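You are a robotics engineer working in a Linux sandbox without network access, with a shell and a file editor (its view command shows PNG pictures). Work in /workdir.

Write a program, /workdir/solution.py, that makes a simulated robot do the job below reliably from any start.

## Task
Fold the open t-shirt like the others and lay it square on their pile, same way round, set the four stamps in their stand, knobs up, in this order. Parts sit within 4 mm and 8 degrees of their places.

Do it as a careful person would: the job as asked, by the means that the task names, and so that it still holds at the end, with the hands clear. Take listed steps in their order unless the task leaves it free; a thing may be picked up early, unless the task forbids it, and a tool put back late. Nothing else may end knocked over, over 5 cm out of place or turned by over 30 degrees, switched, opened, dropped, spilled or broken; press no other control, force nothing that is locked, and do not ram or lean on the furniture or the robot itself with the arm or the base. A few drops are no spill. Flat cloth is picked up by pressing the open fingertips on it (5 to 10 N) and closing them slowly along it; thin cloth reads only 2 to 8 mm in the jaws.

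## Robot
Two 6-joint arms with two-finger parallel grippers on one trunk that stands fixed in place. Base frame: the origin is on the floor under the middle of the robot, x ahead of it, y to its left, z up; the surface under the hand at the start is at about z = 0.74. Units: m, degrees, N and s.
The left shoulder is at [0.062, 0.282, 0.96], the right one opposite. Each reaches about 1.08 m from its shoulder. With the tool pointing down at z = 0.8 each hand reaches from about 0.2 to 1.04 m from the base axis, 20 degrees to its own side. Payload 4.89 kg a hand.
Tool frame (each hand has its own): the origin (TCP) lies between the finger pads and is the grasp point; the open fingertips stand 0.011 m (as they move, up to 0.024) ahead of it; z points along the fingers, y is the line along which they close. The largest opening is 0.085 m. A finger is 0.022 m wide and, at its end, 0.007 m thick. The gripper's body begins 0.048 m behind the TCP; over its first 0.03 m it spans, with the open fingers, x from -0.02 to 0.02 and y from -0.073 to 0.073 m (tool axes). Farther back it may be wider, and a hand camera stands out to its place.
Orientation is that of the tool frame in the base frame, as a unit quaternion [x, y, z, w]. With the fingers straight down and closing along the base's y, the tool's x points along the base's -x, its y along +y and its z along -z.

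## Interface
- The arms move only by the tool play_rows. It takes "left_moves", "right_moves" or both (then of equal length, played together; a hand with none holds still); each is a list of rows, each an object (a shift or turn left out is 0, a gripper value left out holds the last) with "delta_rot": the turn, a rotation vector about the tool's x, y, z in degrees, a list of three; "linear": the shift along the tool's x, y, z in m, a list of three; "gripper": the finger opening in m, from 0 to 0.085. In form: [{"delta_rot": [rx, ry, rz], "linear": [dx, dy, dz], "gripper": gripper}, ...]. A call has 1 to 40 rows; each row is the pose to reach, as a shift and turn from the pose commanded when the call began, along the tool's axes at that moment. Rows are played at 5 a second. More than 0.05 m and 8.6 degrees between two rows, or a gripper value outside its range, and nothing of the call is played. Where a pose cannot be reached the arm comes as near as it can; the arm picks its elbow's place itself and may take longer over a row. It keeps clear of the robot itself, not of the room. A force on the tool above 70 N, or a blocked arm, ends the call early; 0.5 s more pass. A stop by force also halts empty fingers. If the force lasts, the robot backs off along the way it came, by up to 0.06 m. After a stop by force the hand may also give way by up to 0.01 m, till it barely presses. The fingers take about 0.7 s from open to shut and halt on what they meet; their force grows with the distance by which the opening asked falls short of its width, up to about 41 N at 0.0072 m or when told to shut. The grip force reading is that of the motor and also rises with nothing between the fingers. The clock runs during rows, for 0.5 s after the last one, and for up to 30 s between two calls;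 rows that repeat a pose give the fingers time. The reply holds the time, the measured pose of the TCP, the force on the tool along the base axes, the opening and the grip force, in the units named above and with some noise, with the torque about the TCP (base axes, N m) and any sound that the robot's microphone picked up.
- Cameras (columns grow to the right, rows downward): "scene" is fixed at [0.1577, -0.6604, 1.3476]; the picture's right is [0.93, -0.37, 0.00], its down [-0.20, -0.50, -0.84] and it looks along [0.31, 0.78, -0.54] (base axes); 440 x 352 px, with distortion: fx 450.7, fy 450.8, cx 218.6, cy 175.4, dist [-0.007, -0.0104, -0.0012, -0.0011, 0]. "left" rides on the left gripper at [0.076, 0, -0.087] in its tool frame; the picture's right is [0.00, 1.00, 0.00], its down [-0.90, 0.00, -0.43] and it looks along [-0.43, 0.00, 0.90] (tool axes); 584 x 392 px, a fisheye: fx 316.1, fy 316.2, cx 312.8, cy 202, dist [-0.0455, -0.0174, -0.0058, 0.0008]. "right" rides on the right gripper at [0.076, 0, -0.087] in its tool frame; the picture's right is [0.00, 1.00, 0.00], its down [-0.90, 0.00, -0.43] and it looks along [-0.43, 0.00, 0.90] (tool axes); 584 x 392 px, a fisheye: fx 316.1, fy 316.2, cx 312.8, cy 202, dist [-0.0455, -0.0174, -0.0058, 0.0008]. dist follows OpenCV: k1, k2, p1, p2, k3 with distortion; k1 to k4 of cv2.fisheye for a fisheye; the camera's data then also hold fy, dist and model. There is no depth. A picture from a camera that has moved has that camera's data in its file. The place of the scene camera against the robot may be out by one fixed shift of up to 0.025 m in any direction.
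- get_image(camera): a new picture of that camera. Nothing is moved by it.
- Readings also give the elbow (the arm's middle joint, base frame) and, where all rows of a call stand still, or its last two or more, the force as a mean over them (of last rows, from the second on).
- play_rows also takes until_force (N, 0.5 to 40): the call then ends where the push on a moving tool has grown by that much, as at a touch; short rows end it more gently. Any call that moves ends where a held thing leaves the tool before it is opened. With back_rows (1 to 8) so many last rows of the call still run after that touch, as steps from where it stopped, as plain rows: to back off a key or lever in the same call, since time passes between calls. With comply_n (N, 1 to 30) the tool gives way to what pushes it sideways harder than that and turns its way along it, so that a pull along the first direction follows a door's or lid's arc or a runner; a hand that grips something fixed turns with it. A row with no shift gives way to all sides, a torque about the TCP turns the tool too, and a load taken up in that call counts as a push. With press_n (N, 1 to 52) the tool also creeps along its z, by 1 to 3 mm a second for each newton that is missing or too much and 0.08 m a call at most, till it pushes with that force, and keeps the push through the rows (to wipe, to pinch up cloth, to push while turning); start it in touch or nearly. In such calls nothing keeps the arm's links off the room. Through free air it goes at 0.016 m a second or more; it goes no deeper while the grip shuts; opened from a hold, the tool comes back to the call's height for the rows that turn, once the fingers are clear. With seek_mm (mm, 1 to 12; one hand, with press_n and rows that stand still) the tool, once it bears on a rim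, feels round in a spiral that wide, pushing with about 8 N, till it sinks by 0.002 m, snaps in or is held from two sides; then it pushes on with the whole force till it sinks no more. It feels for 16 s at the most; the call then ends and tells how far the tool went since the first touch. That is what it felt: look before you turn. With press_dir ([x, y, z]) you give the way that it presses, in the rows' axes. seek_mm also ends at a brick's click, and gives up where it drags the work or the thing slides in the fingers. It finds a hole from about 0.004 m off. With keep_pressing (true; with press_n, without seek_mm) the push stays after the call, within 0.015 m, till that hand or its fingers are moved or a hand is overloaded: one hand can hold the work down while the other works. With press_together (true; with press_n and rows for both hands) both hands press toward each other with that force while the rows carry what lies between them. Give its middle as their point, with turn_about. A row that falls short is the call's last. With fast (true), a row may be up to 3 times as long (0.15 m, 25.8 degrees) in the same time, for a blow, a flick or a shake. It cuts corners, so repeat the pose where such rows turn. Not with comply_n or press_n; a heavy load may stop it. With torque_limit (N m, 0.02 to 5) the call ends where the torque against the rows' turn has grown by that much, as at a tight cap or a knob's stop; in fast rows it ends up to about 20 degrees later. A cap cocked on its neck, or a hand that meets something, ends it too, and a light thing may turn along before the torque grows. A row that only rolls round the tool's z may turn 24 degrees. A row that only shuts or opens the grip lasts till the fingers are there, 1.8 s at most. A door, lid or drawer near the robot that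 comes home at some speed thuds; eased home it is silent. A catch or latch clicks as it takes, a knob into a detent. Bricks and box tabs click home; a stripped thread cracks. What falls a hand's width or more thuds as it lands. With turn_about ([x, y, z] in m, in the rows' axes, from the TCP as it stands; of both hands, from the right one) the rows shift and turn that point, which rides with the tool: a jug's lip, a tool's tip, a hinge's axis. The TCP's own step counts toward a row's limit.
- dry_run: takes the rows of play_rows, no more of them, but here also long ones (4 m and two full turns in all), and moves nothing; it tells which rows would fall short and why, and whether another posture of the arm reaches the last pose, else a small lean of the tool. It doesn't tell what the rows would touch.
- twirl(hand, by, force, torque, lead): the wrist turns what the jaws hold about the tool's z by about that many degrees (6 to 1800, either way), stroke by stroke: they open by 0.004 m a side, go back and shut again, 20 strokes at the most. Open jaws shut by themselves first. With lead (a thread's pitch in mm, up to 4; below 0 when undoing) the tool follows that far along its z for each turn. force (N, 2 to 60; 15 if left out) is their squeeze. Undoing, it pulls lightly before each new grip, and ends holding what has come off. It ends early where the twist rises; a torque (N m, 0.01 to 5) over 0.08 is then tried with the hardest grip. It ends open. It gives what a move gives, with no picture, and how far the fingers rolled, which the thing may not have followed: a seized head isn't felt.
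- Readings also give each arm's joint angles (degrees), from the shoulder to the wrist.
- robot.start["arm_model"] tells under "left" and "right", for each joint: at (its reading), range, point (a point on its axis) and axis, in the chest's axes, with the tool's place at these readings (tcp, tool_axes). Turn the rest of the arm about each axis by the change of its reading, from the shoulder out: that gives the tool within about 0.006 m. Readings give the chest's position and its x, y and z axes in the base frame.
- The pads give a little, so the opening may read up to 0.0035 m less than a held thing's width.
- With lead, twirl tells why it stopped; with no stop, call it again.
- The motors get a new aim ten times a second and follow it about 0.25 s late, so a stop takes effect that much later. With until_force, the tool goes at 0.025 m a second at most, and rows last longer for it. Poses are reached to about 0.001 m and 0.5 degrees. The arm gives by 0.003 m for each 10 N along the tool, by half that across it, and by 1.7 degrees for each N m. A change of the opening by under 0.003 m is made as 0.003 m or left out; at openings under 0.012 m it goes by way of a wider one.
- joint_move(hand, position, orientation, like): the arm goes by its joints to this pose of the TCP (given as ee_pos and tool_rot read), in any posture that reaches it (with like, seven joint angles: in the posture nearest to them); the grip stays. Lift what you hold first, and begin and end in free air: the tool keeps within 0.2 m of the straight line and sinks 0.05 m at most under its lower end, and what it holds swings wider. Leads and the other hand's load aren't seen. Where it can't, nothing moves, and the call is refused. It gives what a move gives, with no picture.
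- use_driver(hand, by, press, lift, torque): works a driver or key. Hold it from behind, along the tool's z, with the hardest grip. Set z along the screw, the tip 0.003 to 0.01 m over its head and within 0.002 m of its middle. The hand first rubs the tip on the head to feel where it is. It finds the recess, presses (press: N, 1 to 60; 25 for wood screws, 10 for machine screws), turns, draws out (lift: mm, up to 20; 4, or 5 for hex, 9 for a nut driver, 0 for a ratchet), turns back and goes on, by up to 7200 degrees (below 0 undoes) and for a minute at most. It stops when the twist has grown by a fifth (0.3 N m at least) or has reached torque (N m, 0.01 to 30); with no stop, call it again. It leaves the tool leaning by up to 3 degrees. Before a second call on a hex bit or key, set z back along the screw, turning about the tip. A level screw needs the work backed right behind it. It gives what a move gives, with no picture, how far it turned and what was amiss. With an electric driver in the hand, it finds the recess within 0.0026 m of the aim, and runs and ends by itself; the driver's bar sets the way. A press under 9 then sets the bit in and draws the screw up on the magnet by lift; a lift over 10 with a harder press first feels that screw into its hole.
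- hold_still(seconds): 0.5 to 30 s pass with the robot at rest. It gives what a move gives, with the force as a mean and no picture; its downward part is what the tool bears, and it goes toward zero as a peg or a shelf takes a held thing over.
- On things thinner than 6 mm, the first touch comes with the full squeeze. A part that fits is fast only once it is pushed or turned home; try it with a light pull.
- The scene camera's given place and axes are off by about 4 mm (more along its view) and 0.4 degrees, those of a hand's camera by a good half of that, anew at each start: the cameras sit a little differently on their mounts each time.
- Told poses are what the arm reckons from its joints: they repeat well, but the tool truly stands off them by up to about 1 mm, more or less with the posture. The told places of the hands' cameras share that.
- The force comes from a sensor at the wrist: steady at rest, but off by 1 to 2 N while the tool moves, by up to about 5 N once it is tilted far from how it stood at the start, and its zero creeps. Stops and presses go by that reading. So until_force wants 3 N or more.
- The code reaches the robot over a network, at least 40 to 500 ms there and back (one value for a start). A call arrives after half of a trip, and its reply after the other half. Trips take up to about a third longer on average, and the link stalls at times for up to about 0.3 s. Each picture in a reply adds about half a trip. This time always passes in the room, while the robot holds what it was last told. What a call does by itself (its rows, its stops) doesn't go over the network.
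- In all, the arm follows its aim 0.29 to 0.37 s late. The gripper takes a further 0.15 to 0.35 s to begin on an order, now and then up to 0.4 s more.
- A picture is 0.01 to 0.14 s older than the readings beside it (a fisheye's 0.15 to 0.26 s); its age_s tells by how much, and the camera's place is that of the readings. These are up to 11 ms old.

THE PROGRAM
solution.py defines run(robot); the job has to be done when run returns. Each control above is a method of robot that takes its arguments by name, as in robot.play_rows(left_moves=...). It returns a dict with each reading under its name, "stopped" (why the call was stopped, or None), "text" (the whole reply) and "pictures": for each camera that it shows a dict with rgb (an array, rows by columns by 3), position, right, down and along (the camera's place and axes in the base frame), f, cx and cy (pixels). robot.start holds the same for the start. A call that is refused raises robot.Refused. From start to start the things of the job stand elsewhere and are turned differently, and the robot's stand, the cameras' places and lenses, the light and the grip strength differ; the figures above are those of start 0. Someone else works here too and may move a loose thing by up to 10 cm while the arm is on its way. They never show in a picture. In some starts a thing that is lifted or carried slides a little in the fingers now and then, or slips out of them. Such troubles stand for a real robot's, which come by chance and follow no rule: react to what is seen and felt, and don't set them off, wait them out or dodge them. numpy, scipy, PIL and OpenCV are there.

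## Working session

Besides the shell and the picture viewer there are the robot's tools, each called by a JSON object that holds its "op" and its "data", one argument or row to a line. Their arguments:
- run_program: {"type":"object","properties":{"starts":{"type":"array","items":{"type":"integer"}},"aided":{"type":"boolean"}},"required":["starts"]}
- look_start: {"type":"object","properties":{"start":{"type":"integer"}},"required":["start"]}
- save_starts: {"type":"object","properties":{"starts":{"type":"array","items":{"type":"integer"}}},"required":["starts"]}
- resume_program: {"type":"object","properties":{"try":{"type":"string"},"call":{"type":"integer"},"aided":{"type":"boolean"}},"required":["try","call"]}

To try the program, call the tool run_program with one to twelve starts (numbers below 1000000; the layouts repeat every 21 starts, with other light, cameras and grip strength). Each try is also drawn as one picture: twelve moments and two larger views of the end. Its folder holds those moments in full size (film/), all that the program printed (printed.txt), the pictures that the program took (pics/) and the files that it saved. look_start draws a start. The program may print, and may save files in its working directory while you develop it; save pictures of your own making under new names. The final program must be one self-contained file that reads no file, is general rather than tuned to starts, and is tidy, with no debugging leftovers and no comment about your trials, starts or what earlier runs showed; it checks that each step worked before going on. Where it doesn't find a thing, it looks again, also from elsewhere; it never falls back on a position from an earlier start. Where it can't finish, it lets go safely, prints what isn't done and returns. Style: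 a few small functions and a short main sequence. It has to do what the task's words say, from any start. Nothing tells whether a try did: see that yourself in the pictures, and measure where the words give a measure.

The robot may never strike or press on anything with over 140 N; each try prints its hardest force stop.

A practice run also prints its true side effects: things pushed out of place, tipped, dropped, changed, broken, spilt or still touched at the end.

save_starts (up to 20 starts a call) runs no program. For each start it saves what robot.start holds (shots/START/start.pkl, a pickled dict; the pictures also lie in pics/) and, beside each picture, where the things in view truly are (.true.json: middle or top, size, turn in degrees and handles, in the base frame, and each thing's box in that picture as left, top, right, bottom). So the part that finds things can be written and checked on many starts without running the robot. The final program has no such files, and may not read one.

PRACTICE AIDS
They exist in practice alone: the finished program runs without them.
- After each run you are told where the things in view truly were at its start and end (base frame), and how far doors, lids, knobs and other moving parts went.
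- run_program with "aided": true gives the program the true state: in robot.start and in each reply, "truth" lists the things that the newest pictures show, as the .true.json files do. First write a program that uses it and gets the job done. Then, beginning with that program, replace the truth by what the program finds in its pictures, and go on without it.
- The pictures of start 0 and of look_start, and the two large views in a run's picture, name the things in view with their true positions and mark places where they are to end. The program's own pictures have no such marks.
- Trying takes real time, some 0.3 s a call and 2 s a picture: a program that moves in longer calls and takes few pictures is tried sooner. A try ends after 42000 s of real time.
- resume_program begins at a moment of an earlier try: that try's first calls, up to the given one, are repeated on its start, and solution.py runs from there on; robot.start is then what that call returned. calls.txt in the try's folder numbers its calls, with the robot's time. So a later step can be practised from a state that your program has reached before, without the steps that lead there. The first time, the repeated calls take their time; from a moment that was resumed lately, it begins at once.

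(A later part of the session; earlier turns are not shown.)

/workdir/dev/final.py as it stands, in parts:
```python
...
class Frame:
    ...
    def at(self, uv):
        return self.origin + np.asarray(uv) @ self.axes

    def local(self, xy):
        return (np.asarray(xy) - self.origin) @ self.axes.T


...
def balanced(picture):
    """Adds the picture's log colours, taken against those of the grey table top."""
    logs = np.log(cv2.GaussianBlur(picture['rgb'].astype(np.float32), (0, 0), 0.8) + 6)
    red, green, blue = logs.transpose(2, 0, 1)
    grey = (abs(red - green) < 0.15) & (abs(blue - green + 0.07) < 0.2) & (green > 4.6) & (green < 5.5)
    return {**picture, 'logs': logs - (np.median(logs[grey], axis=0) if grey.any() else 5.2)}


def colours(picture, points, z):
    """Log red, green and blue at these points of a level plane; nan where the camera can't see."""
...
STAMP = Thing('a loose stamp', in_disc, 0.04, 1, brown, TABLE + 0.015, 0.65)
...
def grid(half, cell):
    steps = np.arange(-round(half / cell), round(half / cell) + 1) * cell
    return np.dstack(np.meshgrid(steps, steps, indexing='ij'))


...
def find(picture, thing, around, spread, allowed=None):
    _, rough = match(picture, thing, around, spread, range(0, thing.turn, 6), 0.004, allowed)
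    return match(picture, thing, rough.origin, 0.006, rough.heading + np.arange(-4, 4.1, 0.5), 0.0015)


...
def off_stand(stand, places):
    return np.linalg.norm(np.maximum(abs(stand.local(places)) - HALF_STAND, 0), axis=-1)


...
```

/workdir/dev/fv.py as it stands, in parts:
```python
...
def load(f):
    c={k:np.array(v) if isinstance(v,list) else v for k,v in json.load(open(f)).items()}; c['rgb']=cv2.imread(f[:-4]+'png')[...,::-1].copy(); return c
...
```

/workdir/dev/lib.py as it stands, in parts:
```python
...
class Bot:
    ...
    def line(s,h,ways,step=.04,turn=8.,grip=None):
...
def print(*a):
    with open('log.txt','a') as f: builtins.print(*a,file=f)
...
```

View /workdir/out/m.png

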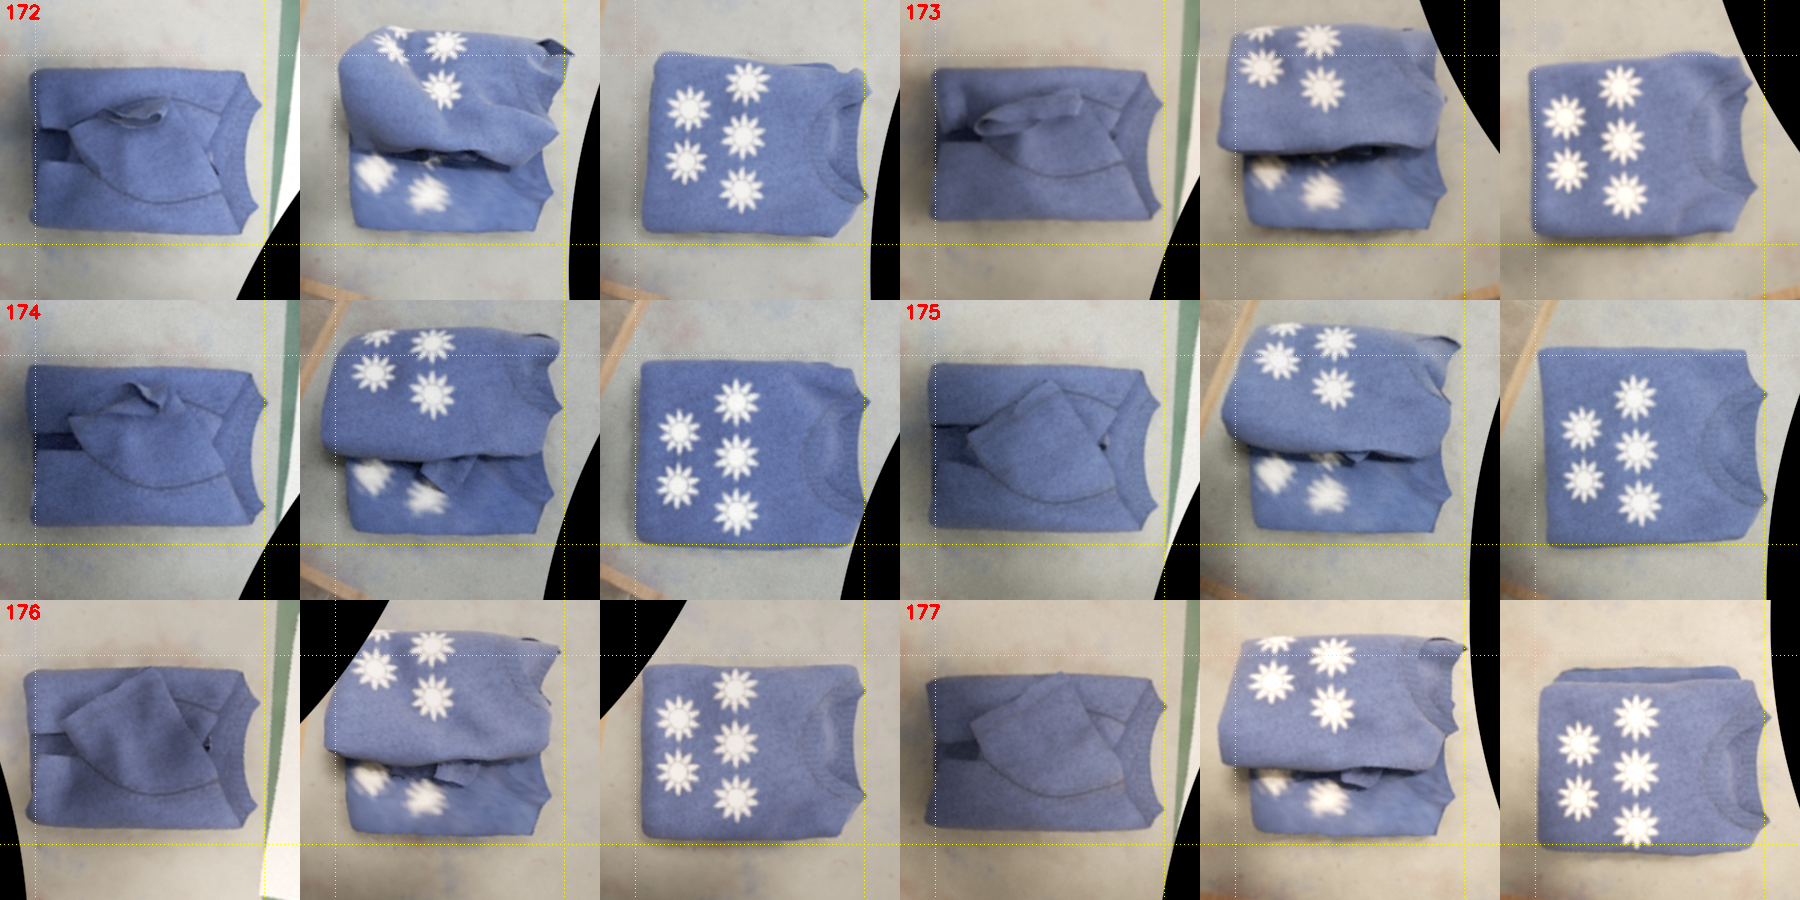

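```bash
cd /workdir; ls runs/038_start176 runs/038_start176/pics | head -80 | tr '\n' ' '; ls shots | tr '\n' ' '; python3 - <<'E'
import json,glob
for f in sorted(glob.glob('/workdir/shots/8/pics/*.true.json')):
    print(f); 
    j=json.load(open(f))
    for t in (j if isinstance(j,list) else j.get('things',j)): print('  ',str(t)[:260])
E
cat dev/fv.py; cat dev/tail_pics.py
```

```text
runs/038_start176: calls.txt film film.png pics printed.txt solution.py  runs/038_start176/pics: 000_left.json 000_left.png 000_right.json 000_right.png 000_scene.json 000_scene.png 006_right.json 006_right.png 011_right.json 011_right.png 016_right.json 016_right.png 021_right.json 021_right.png 026_right.json 026_right.png 045_right.json 045_right.png 050_right.json 050_right.png 064_right.json 064_right.png 069_right.json 069_right.png 083_right.json 083_right.png 088_right.json 088_right.png 092_right.json 092_right.png 102_right.json 102_right.png 130_right.json 130_right.png 159_right.json 159_right.png 205_right.json 205_right.png 210_left.json 210_left.png 215_left.json 215_left.png 219_left.json 219_left.png 224_left.json 224_left.png 228_left.json 228_left.png 232_left.json 232_left.png 242_left.json 242_left.png 253_left.json 253_left.png 257_left.json 257_left.png 261_left.json 261_left.png 271_left.json 271_left.png 282_left.json 282_left.png 286_left.json 286_left.png 290_left.json 290_left.png 295_left.json 295_left.png 299_left.json 299_left.png 309_left.json 0 1 10 11 12 13 14 15 16 17 18 19 2 20 21 22 23 3 39 4 41 5 6 7 8 9 /workdir/shots/8/pics/000_left.true.json
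   {'name': 'blue t-shirt', 'centre': [0.506, -0.25, 0.742], 'corners': [[0.283, -0.428, 0.742], [0.634, -0.496, 0.743], [0.608, 0.008, 0.743], [0.266, -0.096, 0.742]], 'top_z': 0.748, 'own_corners': [[0.283, -0.428, 0.742], [0.266, -0.096, 0.742], [0.608, 0.008,
   {'name': 'round stamp', 'centre': [0.372, 0.023, 0.763], 'size': [0.046, 0.046, 0.046], 'yaw': 159.0, 'tilt': 0, 'foot_top_z': [0.74, 0.786], 'box': [52, -47, 114, 16]}
   {'name': 'round stamp', 'centre': [0.34, 0.112, 0.763], 'size': [0.046, 0.046, 0.046], 'yaw': -35.0, 'tilt': 0, 'foot_top_z': [0.74, 0.786], 'box': [94, -82, 164, -23]}
   {'name': 'round stamp', 'centre': [0.453, 0.128, 0.763], 'size': [0.046, 0.046, 0.046], 'yaw': 5.0, 'tilt': 0, 'foot_top_z': [0.74, 0.786], 'box': [100, -19, 156, 32]}
   {'name': 'round stamp', 'centre': [0.429, 0.231, 0.763], 'size': [0.046, 0.046, 0.046], 'yaw': -81.0, 'tilt': 0, 'foot_top_z': [0.74, 0.786], 'box': [173, -52, 229, -6]}
   {'name': 'stamp stand', 'centre': [0.565, 0.15, 0.749], 'size': [0.232, 0.064, 0.018], 'yaw': -90.0, 'tilt': 0, 'foot_top_z': [0.74, 0.758], 'box': [70, 42, 236, 121]}
   {'name': 'napkin', 'centre': [0.88, -0.26, 0.741], 'corners': [[1.008, -0.422, 0.741], [1.044, -0.128, 0.741], [0.748, -0.097, 0.742], [0.722, -0.392, 0.741]], 'top_z': 0.75, 'own_corners': [[1.044, -0.128, 0.741], [0.748, -0.097, 0.742], [0.722, -0.392, 0.741
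   {'name': 'kit case', 'centre': [0.855, 0.11, 0.757], 'size': [0.226, 0.345, 0.034], 'yaw': 90.0, 'tilt': 0, 'foot_top_z': [0.74, 0.774], 'box': [72, 162, 239, 354]}
   {'name': 'hexagonal resist block', 'centre': [0.75, -0.545, 0.758], 'size': [0.048, 0.042, 0.036], 'yaw': 107.0, 'tilt': 0, 'foot_top_z': [0.74, 0.776], 'box': [-11, 205, -10, 213]}
/workdir/shots/8/pics/000_right.true.json
   {'name': 'blue t-shirt', 'centre': [0.506, -0.25, 0.742], 'corners': [[0.283, -0.428, 0.742], [0.634, -0.496, 0.743], [0.608, 0.008, 0.743], [0.266, -0.096, 0.742]], 'top_z': 0.748, 'own_corners': [[0.283, -0.428, 0.742], [0.266, -0.096, 0.742], [0.608, 0.008,
   {'name': 'round stamp', 'centre': [0.372, 0.023, 0.763], 'size': [0.046, 0.046, 0.046], 'yaw': 159.0, 'tilt': 0, 'foot_top_z': [0.74, 0.786], 'box': [480, -47, 537, 5]}
   {'name': 'round stamp', 'centre': [0.34, 0.112, 0.763], 'size': [0.046, 0.046, 0.046], 'yaw': -35.0, 'tilt': 0, 'foot_top_z': [0.74, 0.786], 'box': [515, -46, 572, 13]}
   {'name': 'round stamp', 'centre': [0.453, 0.128, 0.763], 'size': [0.046, 0.046, 0.046], 'yaw': 5.0, 'tilt': 0, 'foot_top_z': [0.74, 0.786], 'box': [536, 19, 579, 67]}
   {'name': 'round stamp', 'centre': [0.429, 0.231, 0.763], 'size': [0.046, 0.046, 0.046], 'yaw': -81.0, 'tilt': 0, 'foot_top_z': [0.74, 0.786], 'box': [568, 25, 607, 74]}
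   {'name': 'stamp stand', 'centre': [0.565, 0.15, 0.749], 'size': [0.232, 0.064, 0.018], 'yaw': -90.0, 'tilt': 0, 'foot_top_z': [0.74, 0.758], 'box': [502, 71, 603, 139]}
   {'name': 'napkin', 'centre': [0.88, -0.26, 0.741], 'corners': [[1.008, -0.422, 0.741], [1.044, -0.128, 0.741], [0.748, -0.097, 0.742], [0.722, -0.392, 0.741]], 'top_z': 0.75, 'own_corners': [[1.044, -0.128, 0.741], [0.748, -0.097, 0.742], [0.722, -0.392, 0.741
   {'name': 'kit case', 'centre': [0.855, 0.11, 0.757], 'size': [0.226, 0.345, 0.034], 'yaw': 90.0, 'tilt': 0, 'foot_top_z': [0.74, 0.774], 'box': [453, 166, 579, 327]}
   {'name': 'hexagonal resist block', 'centre': [0.75, -0.545, 0.758], 'size': [0.048, 0.042, 0.036], 'yaw': 107.0, 'tilt': 0, 'foot_top_z': [0.74, 0.776], 'box': [116, 193, 146, 231]}
/workdir/shots/8/pics/000_scene.true.json
   {'name': 'blue t-shirt', 'centre': [0.506, -0.25, 0.742], 'corners': [[0.283, -0.428, 0.742], [0.634, -0.496, 0.743], [0.608, 0.008, 0.743], [0.266, -0.096, 0.742]], 'top_z': 0.748, 'own_corners': [[0.283, -0.428, 0.742], [0.266, -0.096, 0.742], [0.608, 0.008,
   {'name': 'round stamp', 'centre': [0.372, 0.023, 0.763], 'size': [0.046, 0.046, 0.046], 'yaw': 159.0, 'tilt': 0, 'foot_top_z': [0.74, 0.786], 'box': [265, 216, 288, 243]}
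   {'name': 'round stamp', 'centre': [0.34, 0.112, 0.763], 'size': [0.046, 0.046, 0.046], 'yaw': -35.0, 'tilt': 0, 'foot_top_z': [0.74, 0.786], 'box': [310, 226, 335, 253]}
   {'name': 'round stamp', 'centre': [0.453, 0.128, 0.763], 'size': [0.046, 0.046, 0.046], 'yaw': 5.0, 'tilt': 0, 'foot_top_z': [0.74, 0.786], 'box': [290, 270, 316, 299]}
   {'name': 'round stamp', 'centre': [0.429, 0.231, 0.763], 'size': [0.046, 0.046, 0.046], 'yaw': -81.0, 'tilt': 0, 'foot_top_z': [0.74, 0.786], 'box': [346, 289, 374, 319]}
   {'name': 'stamp stand', 'centre': [0.565, 0.15, 0.749], 'size': [0.232, 0.064, 0.018], 'yaw': -90.0, 'tilt': 0, 'foot_top_z': [0.74, 0.758], 'box': [215, 288, 342, 354]}
   {'name': 'napkin', 'centre': [0.88, -0.26, 0.741], 'corners': [[1.008, -0.422, 0.741], [1.044, -0.128, 0.741], [0.748, -0.097, 0.742], [0.722, -0.392, 0.741]], 'top_z': 0.75, 'own_corners': [[1.044, -0.128, 0.741], [0.748, -0.097, 0.742], [0.722, -0.392, 0.741
   {'name': 'kit case', 'centre': [0.855, 0.11, 0.757], 'size': [0.226, 0.345, 0.034], 'yaw': 90.0, 'tilt': 0, 'foot_top_z': [0.74, 0.774], 'box': [151, 336, 191, 354]}
   {'name': 'hexagonal resist block', 'centre': [0.75, -0.545, 0.758], 'size': [0.048, 0.042, 0.036], 'yaw': 107.0, 'tilt': 0, 'foot_top_z': [0.74, 0.776]}
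# fv.py batch starts... : from the program's own pictures: packet | laid | last look, in the true pile frame; prints measures
import sys,glob,json,os,cv2,numpy as np
exec(open('/workdir/dev/final.py').read())
P=json.load(open('/workdir/dev/piles.json')); res=float(os.environ.get('RES',.001)); per=int(os.environ.get('PER',2)); only=os.environ.get('ONLY')
def load(f):
    c={k:np.array(v) if isinstance(v,list) else v for k,v in json.load(open(f)).items()}; c['rgb']=cv2.imread(f[:-4]+'png')[...,::-1].copy(); return c
def aim(c,z=.76):
    d=c['along']*np.cos(np.radians(15.5))+c['down']*np.sin(np.radians(-15.5))*0; return c['position'][:2]
def view(c,fr,z,h=.15):
    us=np.arange(-h,h-1e-9,res); g=np.dstack(np.meshgrid(us,-us)); p=np.dstack([fr.at(g),np.full(g.shape[:2],z)])
    r=p-c['position']; x,y,d=(r@c[k] for k in('right','down','along')); off=np.hypot(x,y)+1e-9; an=np.arctan2(off,d); s=an*np.polyval([*c['dist'][::-1],1],an**2)/off
    im=cv2.remap(c['rgb'],(c['cx']+c['f']*x*s).astype('f4'),(c['cy']+c['fy']*y*s).astype('f4'),cv2.INTER_LINEAR); im=(255*(im/255.)**.8).astype(np.uint8)
    for v in(-.0945,.0945): im[int((h-v)/res),::4]=(255,255,0)
    for u in(-.1145,.1145): im[::4,int((h+u)/res)]=(255,255,0)
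    return im
tiles=[]
for s in sys.argv[2:]:
    x,y,yaw=P[str(int(s)%21)]; pile=Frame((x,y),yaw+90); d=f'/workdir/runs/{sys.argv[1]}_start{s}'
    C=[(int(os.path.basename(f).split('_')[0]),json.load(open(f))['position'],f) for f in glob.glob(d+'/pics/*.json') if '000_' not in f]; C.sort()
    near=[i for i,c in enumerate(C) if np.linalg.norm(np.array(c[1][:2])-pile.origin)<.13 and c[1][2]>1.0]
    seq=[near[-1]]
    while seq[0]-1 in near: seq.insert(0,seq[0]-1)
    fin=load(C[seq[-1]][2]); pre=load(C[seq[0]][2]); pk=load(C[seq[0]-1][2])
    sh=Frame(pk['position'][:2],(3 if y<0 else 183))
    g=grid(.16,.001); lg=colours(balanced(fin),pile.at(g),.794); m=cloth(*lg)>0; _,pa=cv2.connectedComponents(m.astype(np.uint8)); m=pa==pa[160,160]; p=g[m]
    lg=colours(balanced(fin),pile.at(g),.808); w=((blue_dye(*lg)<0)&(lg[0]>-.1)&(cv2.erode(m.astype(np.uint8),np.ones((5,5)))>0)).astype(np.uint8)
    n,_,st,ce=cv2.connectedComponentsWithStats(cv2.morphologyEx(w,cv2.MORPH_OPEN,np.ones((7,7)))); fl=np.array([ce[i][::-1]*.001-.16 for i in range(1,n) if st[i,4]>150])
    ang=''
    if len(fl)==5: a=fl[np.argsort(fl[:,0])[2:]]; a=a[np.argsort(a[:,1])]; ang='print v %+.0f turn %+.1f'%(1000*a[:,1].mean(),azimuth(a[2]-a[0])-90)
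    print(s,'looks',len(seq),'u %d..%d v %d..%d'%tuple(1000*np.r_[p[:,0].min(),p[:,0].max(),p[:,1].min(),p[:,1].max()]),ang)
    r=[view(fin,pile,.794)] if only else [view(pk,sh,.76),view(pre,pile,.797),view(fin,pile,.794)]
    im=np.hstack(r); cv2.putText(im,s,(4,18),0,.6,(255,0,0),2); tiles.append(im)
while len(tiles)%per: tiles.append(tiles[0]*0)
cv2.imwrite('/workdir/out/m.png',np.vstack([np.hstack(tiles[i:i+per]) for i in range(0,len(tiles),per)])[...,::-1])
# tail_pics.py run n cols : the last n pictures of a run, and its calls from there
import glob,cv2,numpy as np,os,sys
d='/workdir/runs/'+sys.argv[1]; n=int(sys.argv[2]); cols=int(sys.argv[3]); skip=int(sys.argv[4]) if len(sys.argv)>4 else 0
C=sorted((int(os.path.basename(f).split('_')[0]),f) for f in glob.glob(d+'/pics/*.png') if '000_' not in f); C=C[len(C)-n-skip:len(C)-skip]
ims=[]
for k,f in C: im=cv2.imread(f)[:,60:540].copy(); cv2.putText(im,str(k),(5,20),0,.7,(0,0,255),2); ims.append(im)
while len(ims)%cols: ims.append(ims[0]*0)
cv2.imwrite('/workdir/out/'+(sys.argv[5] if len(sys.argv)>5 else 'm')+'.png',np.vstack([np.hstack(ims[i:i+cols]) for i in range(0,len(ims),cols)]))
print(' '.join('%s:%s:%s'%(l.split()[0],l.split()[1],l.split()[3][0]) for l in open(d+'/calls.txt').read().strip().split('\n')[C[0][0]-1:]))
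```

```bash
cd /workdir; cat > dev/c1.py <<'E'
# all stamp candidates in the high pictures of the stamp phase
import sys,glob,json,os,pickle,numpy as np,cv2
sys.path.insert(0,'/workdir/dev')
import final as F
from f1 import load
from multiprocessing import Pool
def truth(lay):
    T={}
    for f in glob.glob(f'/workdir/shots/{lay}/pics/*.true.json'):
        j=json.load(open(f))
        for t in (j if isinstance(j,list) else j.get('things',j)):
            T.setdefault(t['name'],set()).add(tuple(t['centre'][:2])+(t.get('yaw',0),))
    return T
def work(d):
    out=[]; T=truth(int(d.split('start')[1])%21)
    C=sorted((int(os.path.basename(f).split('_')[0]),f) for f in glob.glob(d+'/pics/*.json') if '000_' not in f and 'true' not in f and 'scene' not in f)
    close=[i for i,(n,f) in enumerate(C) if json.load(open(f))['position'][2]<1.0]
    if not close: return out
    stand=None; last=None
    for n,f in C[max(0,close[0]-1):]:
        p=load(f)
        if p['position'][2]<1.0: continue
        p=F.balanced(p)
        if stand is None: stand=F.find(p,F.STAND,p['position'][:2],.15)[1]
        taken=list(stand.at(F.HOLES))
        allowed=lambda places:(F.off_stand(stand,places)<.38)&np.all([np.linalg.norm(places-q,axis=-1)>.035 for q in taken],axis=0)
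        for k in range(9):
            s,fr=F.find(p,F.STAMP,p['position'][:2],.3,allowed)
            if s<.35: break
            taken.append(fr.origin)
            L=F.colours(p,fr.origin+F.grid(.04,.001),F.STAMP.z)
            dist=min([np.linalg.norm(fr.origin-q[:2]) for q in T.get('round stamp',[(9,9)])])
            off=np.linalg.norm(fr.origin-p['position'][:2])
            out.append(dict(run=os.path.basename(d),n=n,s=s,xy=fr.origin,uv=stand.local(fr.origin),L=np.array(L,np.float16),dist=dist,off=off,nt=len(T.get('round stamp',[]))))
    return out
if __name__=='__main__':
    D=sorted(d for b in ('031','032','038') for d in glob.glob(f'/workdir/runs/{b}_start*'))
    with Pool(8) as P: R=sum(P.map(work,D),[])
    pickle.dump(R,open('/workdir/out/cand.pkl','wb')); print(len(R))
E
time python3 dev/c1.py; cat > dev/c2.py <<'E'
import pickle,numpy as np,cv2
R=pickle.load(open('/workdir/out/cand.pkl','rb'))
t=[r for r in R if r['dist']<.015]; f=[r for r in R if r['dist']>=.015]
print(len(t),len(f))
print('true',np.histogram([r['s'] for r in t],np.arange(.35,1.01,.05))[0]); print('other',np.histogram([r['s'] for r in f],np.arange(.35,1.01,.05))[0])
def tile(r):
    im=(np.clip(np.exp(np.nan_to_num(r['L'].astype('f4'),nan=-5)).transpose(1,2,0)*.7,0,1)**.8*255).astype(np.uint8)[...,::-1].copy()
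    cv2.putText(im,'%.2f'%r['s'],(1,10),0,.4,(0,0,255),1); return im
f.sort(key=lambda r:-r['s']); t.sort(key=lambda r:r['s'])
ims=[tile(r) for r in f[::max(1,len(f)//140)][:140]]; ims+=[ims[0]*0]*(140-len(ims)); ims+=[tile(r) for r in t[:60]]
cv2.imwrite('/workdir/out/m.png',np.vstack([np.hstack(ims[i:i+20]) for i in range(0,len(ims),20)]))
E
python3 dev/c2.py
```

```text
2201
753 1448
true [ 11  25  19  19  37 118 121 151 127 101  23   1   0]
other [675 345 214 105  77  22   3   1   2   3   1   0   0]
real	0m51.647s
user	1m36.945s
sys	0m1.662s
```

View /workdir/out/m.png

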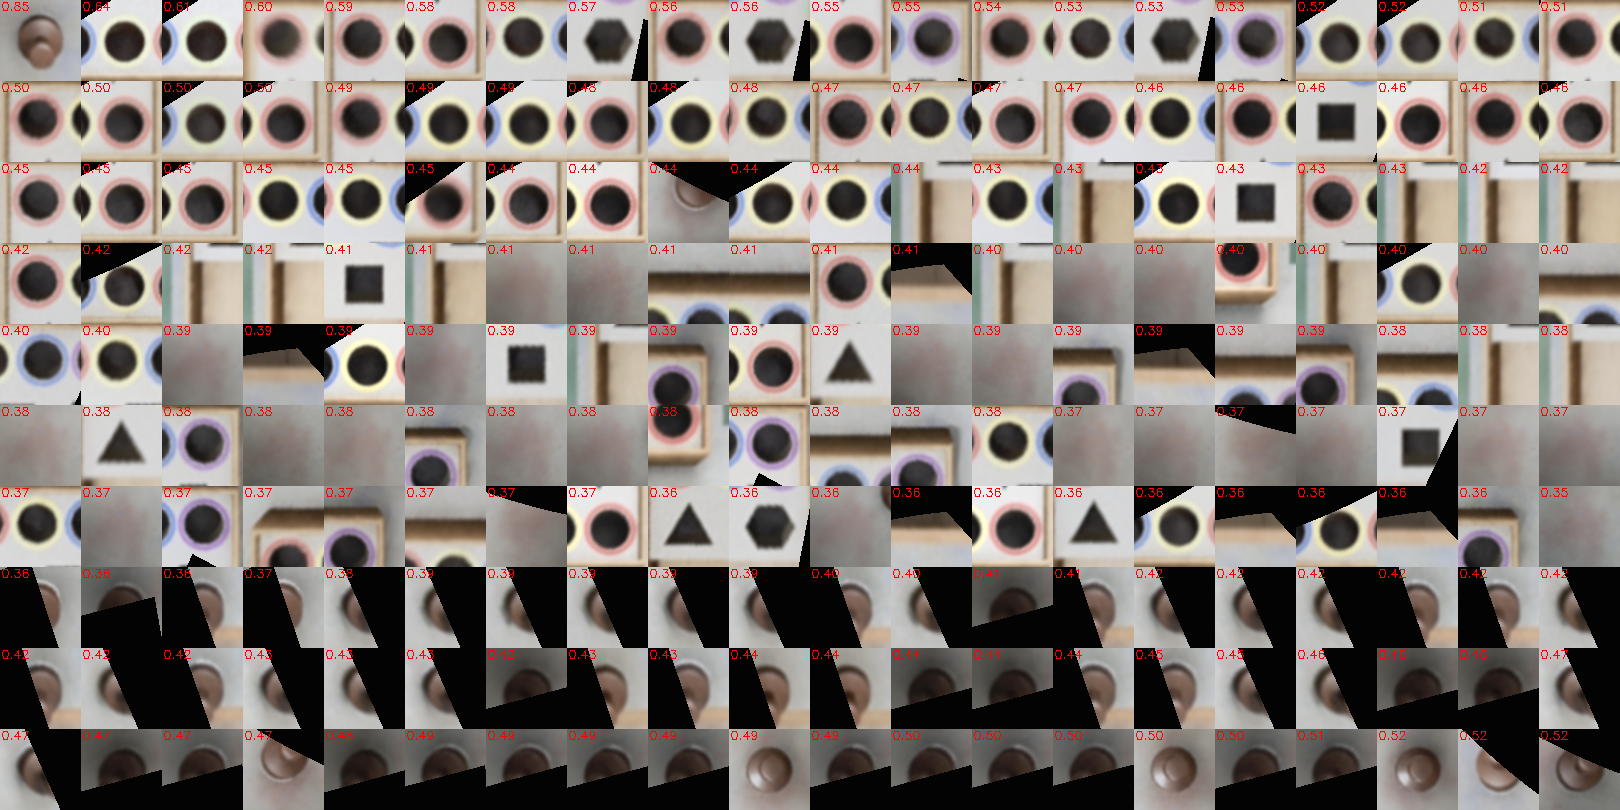

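```bash
cd /workdir; cat dev/plot.py | head -30; cat > dev/c3.py <<'E'
import pickle,numpy as np,cv2,sys
sys.path.insert(0,'/workdir/dev'); import final as F
R=pickle.load(open('/workdir/out/cand.pkl','rb'))
g=F.grid(.04,.001); r=np.hypot(g[...,0],g[...,1])
im=np.full((700,1400,3),255,np.uint8)
for c in R:
    L=c['L'].astype('f4'); 
    if np.isnan(L[0][r<.016]).mean()>.4: continue
    m=np.nanmedian(L[:,r<.016],axis=1); col=(0,160,0) if c['dist']<.015 else (0,0,255)
    cv2.circle(im,(int(100+(m[0]-m[1])*1000),int(50-m[1]*230)),2,col,-1)
    cv2.circle(im,(int(800+(m[0]-m[1])*1000),int(500-(m[1]-m[2])*800)),2,col,-1)
for x in np.arange(0,.55,.1):
    for o in(100,800): cv2.line(im,(int(o+x*1000),0),(int(o+x*1000),700),(200,200,200)); cv2.putText(im,'%.1f'%x,(int(o+x*1000),690),0,.5,0)
for y in np.arange(0,-2.6,-.5): cv2.putText(im,'g %.1f'%y,(0,int(50-y*230)),0,.5,0)
for y in np.arange(-.2,.6,.1): cv2.putText(im,'g-b %.1f'%y,(700,int(500-y*800)),0,.5,0)
cv2.imwrite('/workdir/out/m.png',im)
E
python3 dev/c3.py 2>/dev/null
```

```text
import numpy as np,cv2
def scatter(x,y,xl='',yl='',c=None,W=520,H=400):
    im=np.full((H,W,3),255,np.uint8); x=np.asarray(x,float); y=np.asarray(y,float)
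    x0,x1,y0,y1=x.min(),x.max(),y.min(),y.max()
    X=lambda v:int(50+(v-x0)/(x1-x0+1e-12)*(W-70)); Y=lambda v:int(H-35-(v-y0)/(y1-y0+1e-12)*(H-60))
    for v in np.linspace(x0,x1,7): cv2.line(im,(X(v),20),(X(v),H-35),(225,225,225)); cv2.putText(im,'%.3g'%v,(X(v)-18,H-18),0,.38,(0,0,0))
    for v in np.linspace(y0,y1,7): cv2.line(im,(50,Y(v)),(W-20,Y(v)),(225,225,225)); cv2.putText(im,'%.3g'%v,(2,Y(v)+4),0,.38,(0,0,0))
    for i,(a,b) in enumerate(zip(x,y)): cv2.circle(im,(X(a),Y(b)),1 if len(x)>500 else 3,(200,0,0) if c is None else [(200,0,0),(0,0,220),(0,150,0),(0,0,0)][int(c[i])],-1)
    cv2.putText(im,f'x: {xl}   y: {yl}',(50,14),0,.45,(0,0,0)); return im
def sheet(ims,cols,f='/workdir/out/m.png'):
    ims=list(ims)
    while len(ims)%cols: ims.append(ims[0]*0)
    cv2.imwrite(f,np.vstack([np.hstack(ims[i:i+cols]) for i in range(0,len(ims),cols)]))
```

View /workdir/out/m.png

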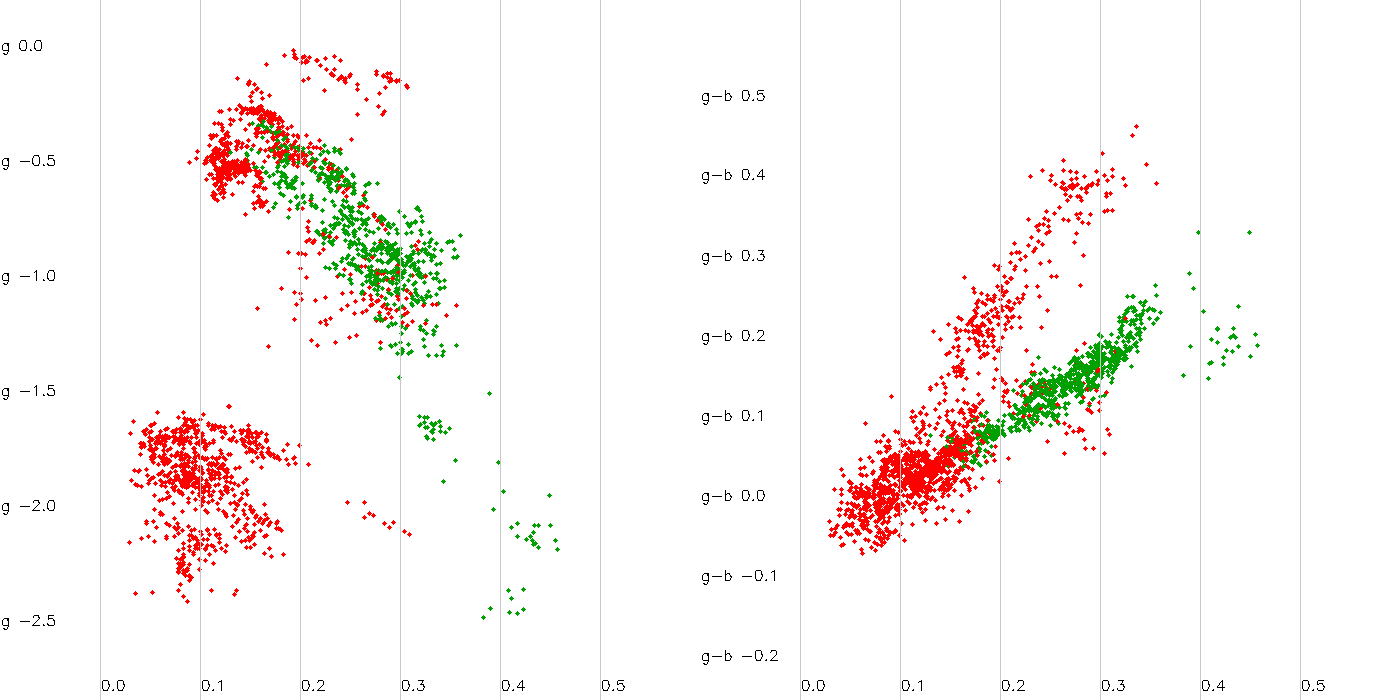

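```bash
cd /workdir; python3 dev/tail_pics.py 038_start171 28 7 0 m | fold -w 220; head -3 runs/038_start171/calls.txt; cat runs/038_start171/printed.txt | tail
```

```text
226:341.0:p 227:342.9:p 228:344.4:p 229:344.8:d 230:347.7:p 231:349.0:p 232:349.5:g 233:350.2:d 234:352.1:p 235:353.5:p 236:353.9:g 237:354.5:d 238:355.0:d 239:355.5:d 240:355.9:d 241:359.8:p 242:361.1:p 243:361.6:g 244:
362.2:d 245:366.1:p 246:367.5:p 247:370.2:p 248:372.1:p 249:372.6:d 250:375.1:p 251:376.4:p 252:376.9:g 253:379.3:p 254:380.6:p 255:382.0:p 256:383.7:p 257:385.0:p 258:386.4:p 259:387.7:p 260:389.4:p 261:390.7:p 262:392.
0:p 263:393.3:p 264:395.0:p 265:396.2:p 266:397.6:p 267:398.9:p 268:400.6:p 269:401.9:p 270:403.2:p 271:404.4:p 272:406.1:p 273:407.4:p 274:408.8:p 275:410.1:p 276:411.9:p 277:413.2:p 278:414.5:p 279:415.9:p 280:417.7:p 
281:419.0:p 282:420.3:p 283:421.6:p 284:423.3:p 285:424.7:p 286:426.0:p 287:427.3:p 288:429.0:p 289:430.3:p 290:431.6:p 291:432.9:p 292:434.7:p 293:436.0:p 294:437.3:p 295:438.6:p 296:440.2:p 297:441.5:p 298:442.9:p 299:
444.2:p 300:445.9:p 301:447.3:p 302:448.6:p 303:449.9:p 304:451.6:p 305:453.9:p 306:456.1:p 307:457.5:p 308:459.2:p 309:460.6:p 310:461.9:p 311:463.2:p 312:465.0:p 313:466.3:p 314:467.6:p 315:468.9:p 316:470.7:p 317:472.
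0:p 318:473.3:p 319:474.6:p 320:476.6:p 321:478.6:p 322:480.1:p 323:480.5:d 324:483.3:p 325:484.6:p 326:485.0:g 327:485.8:d 328:487.8:p 329:489.1:p 330:489.5:g 331:490.2:d 332:493.1:p 333:494.4:p 334:494.8:g 335:495.6:d 
336:498.9:p 337:500.2:p 338:500.7:g 339:501.4:d 340:501.8:d 341:505.1:p 342:506.6:p 343:507.0:g 344:507.7:d 345:510.4:p 346:511.8:p 347:514.5:p 348:516.4:p 349:516.8:d 350:519.2:p 351:520.5:p 352:520.9:g 353:523.3:p 354:
524.6:p 355:525.9:p 356:527.8:p 357:530.1:p 358:531.6:p 359:532.1:d 360:534.8:p 361:536.1:p 362:536.5:g 363:537.2:d 364:539.2:p 365:540.5:p 366:541.0:g 367:541.7:d 368:544.6:p 369:545.9:p 370:546.3:g 371:547.1:d 372:550.
4:p 373:551.7:p 374:552.1:g 375:552.8:d 376:556.3:p 377:557.6:p 378:558.0:g 379:558.8:d 380:561.7:p 381:563.0:p 382:563.4:g 383:564.1:d 384:567.2:p 385:568.5:p 386:569.0:g 387:569.7:d 388:570.1:d 389:570.6:d 390:571.0:d 
391:571.4:d 392:574.7:p 393:576.0:p 394:576.5:g 395:577.1:d 396:577.6:d 397:578.0:d 398:578.5:d 399:578.9:d 400:579.3:d 401:583.6:p 402:585.0:p 403:585.4:g 404:586.1:d 405:586.5:d 406:591.2:p 407:592.5:p 408:595.3:p 409:
597.2:p 410:597.6:d 411:600.2:p 412:601.5:p 413:601.9:g 414:604.2:p 415:605.6:p 416:606.9:p 417:609.0:p 418:610.9:p 419:612.5:p 420:612.9:d 421:615.6:p 422:616.9:p 423:617.3:g 424:621.6:p
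1 5.6 s play_rows
2 6.0 s dry_run
3 8.9 s play_rows
```

```bash
cd /workdir; python3 - <<'E'
import cv2,numpy as np,glob
ims=[]
for n in (243,252,326,338+5,352,403,413,423):
    f=glob.glob(f'/workdir/runs/038_start171/pics/{n}_*.png')[0]; im=cv2.imread(f)[:,90:530].copy(); cv2.putText(im,str(n),(5,20),0,.7,(0,0,255),2); ims.append(im)
cv2.imwrite('/workdir/out/m.png',np.vstack([np.hstack(ims[:4]),np.hstack(ims[4:])]))
E
```

```text
Traceback (most recent call last):
  File "<stdin>", line 4, in <module>
IndexError: list index out of range
```

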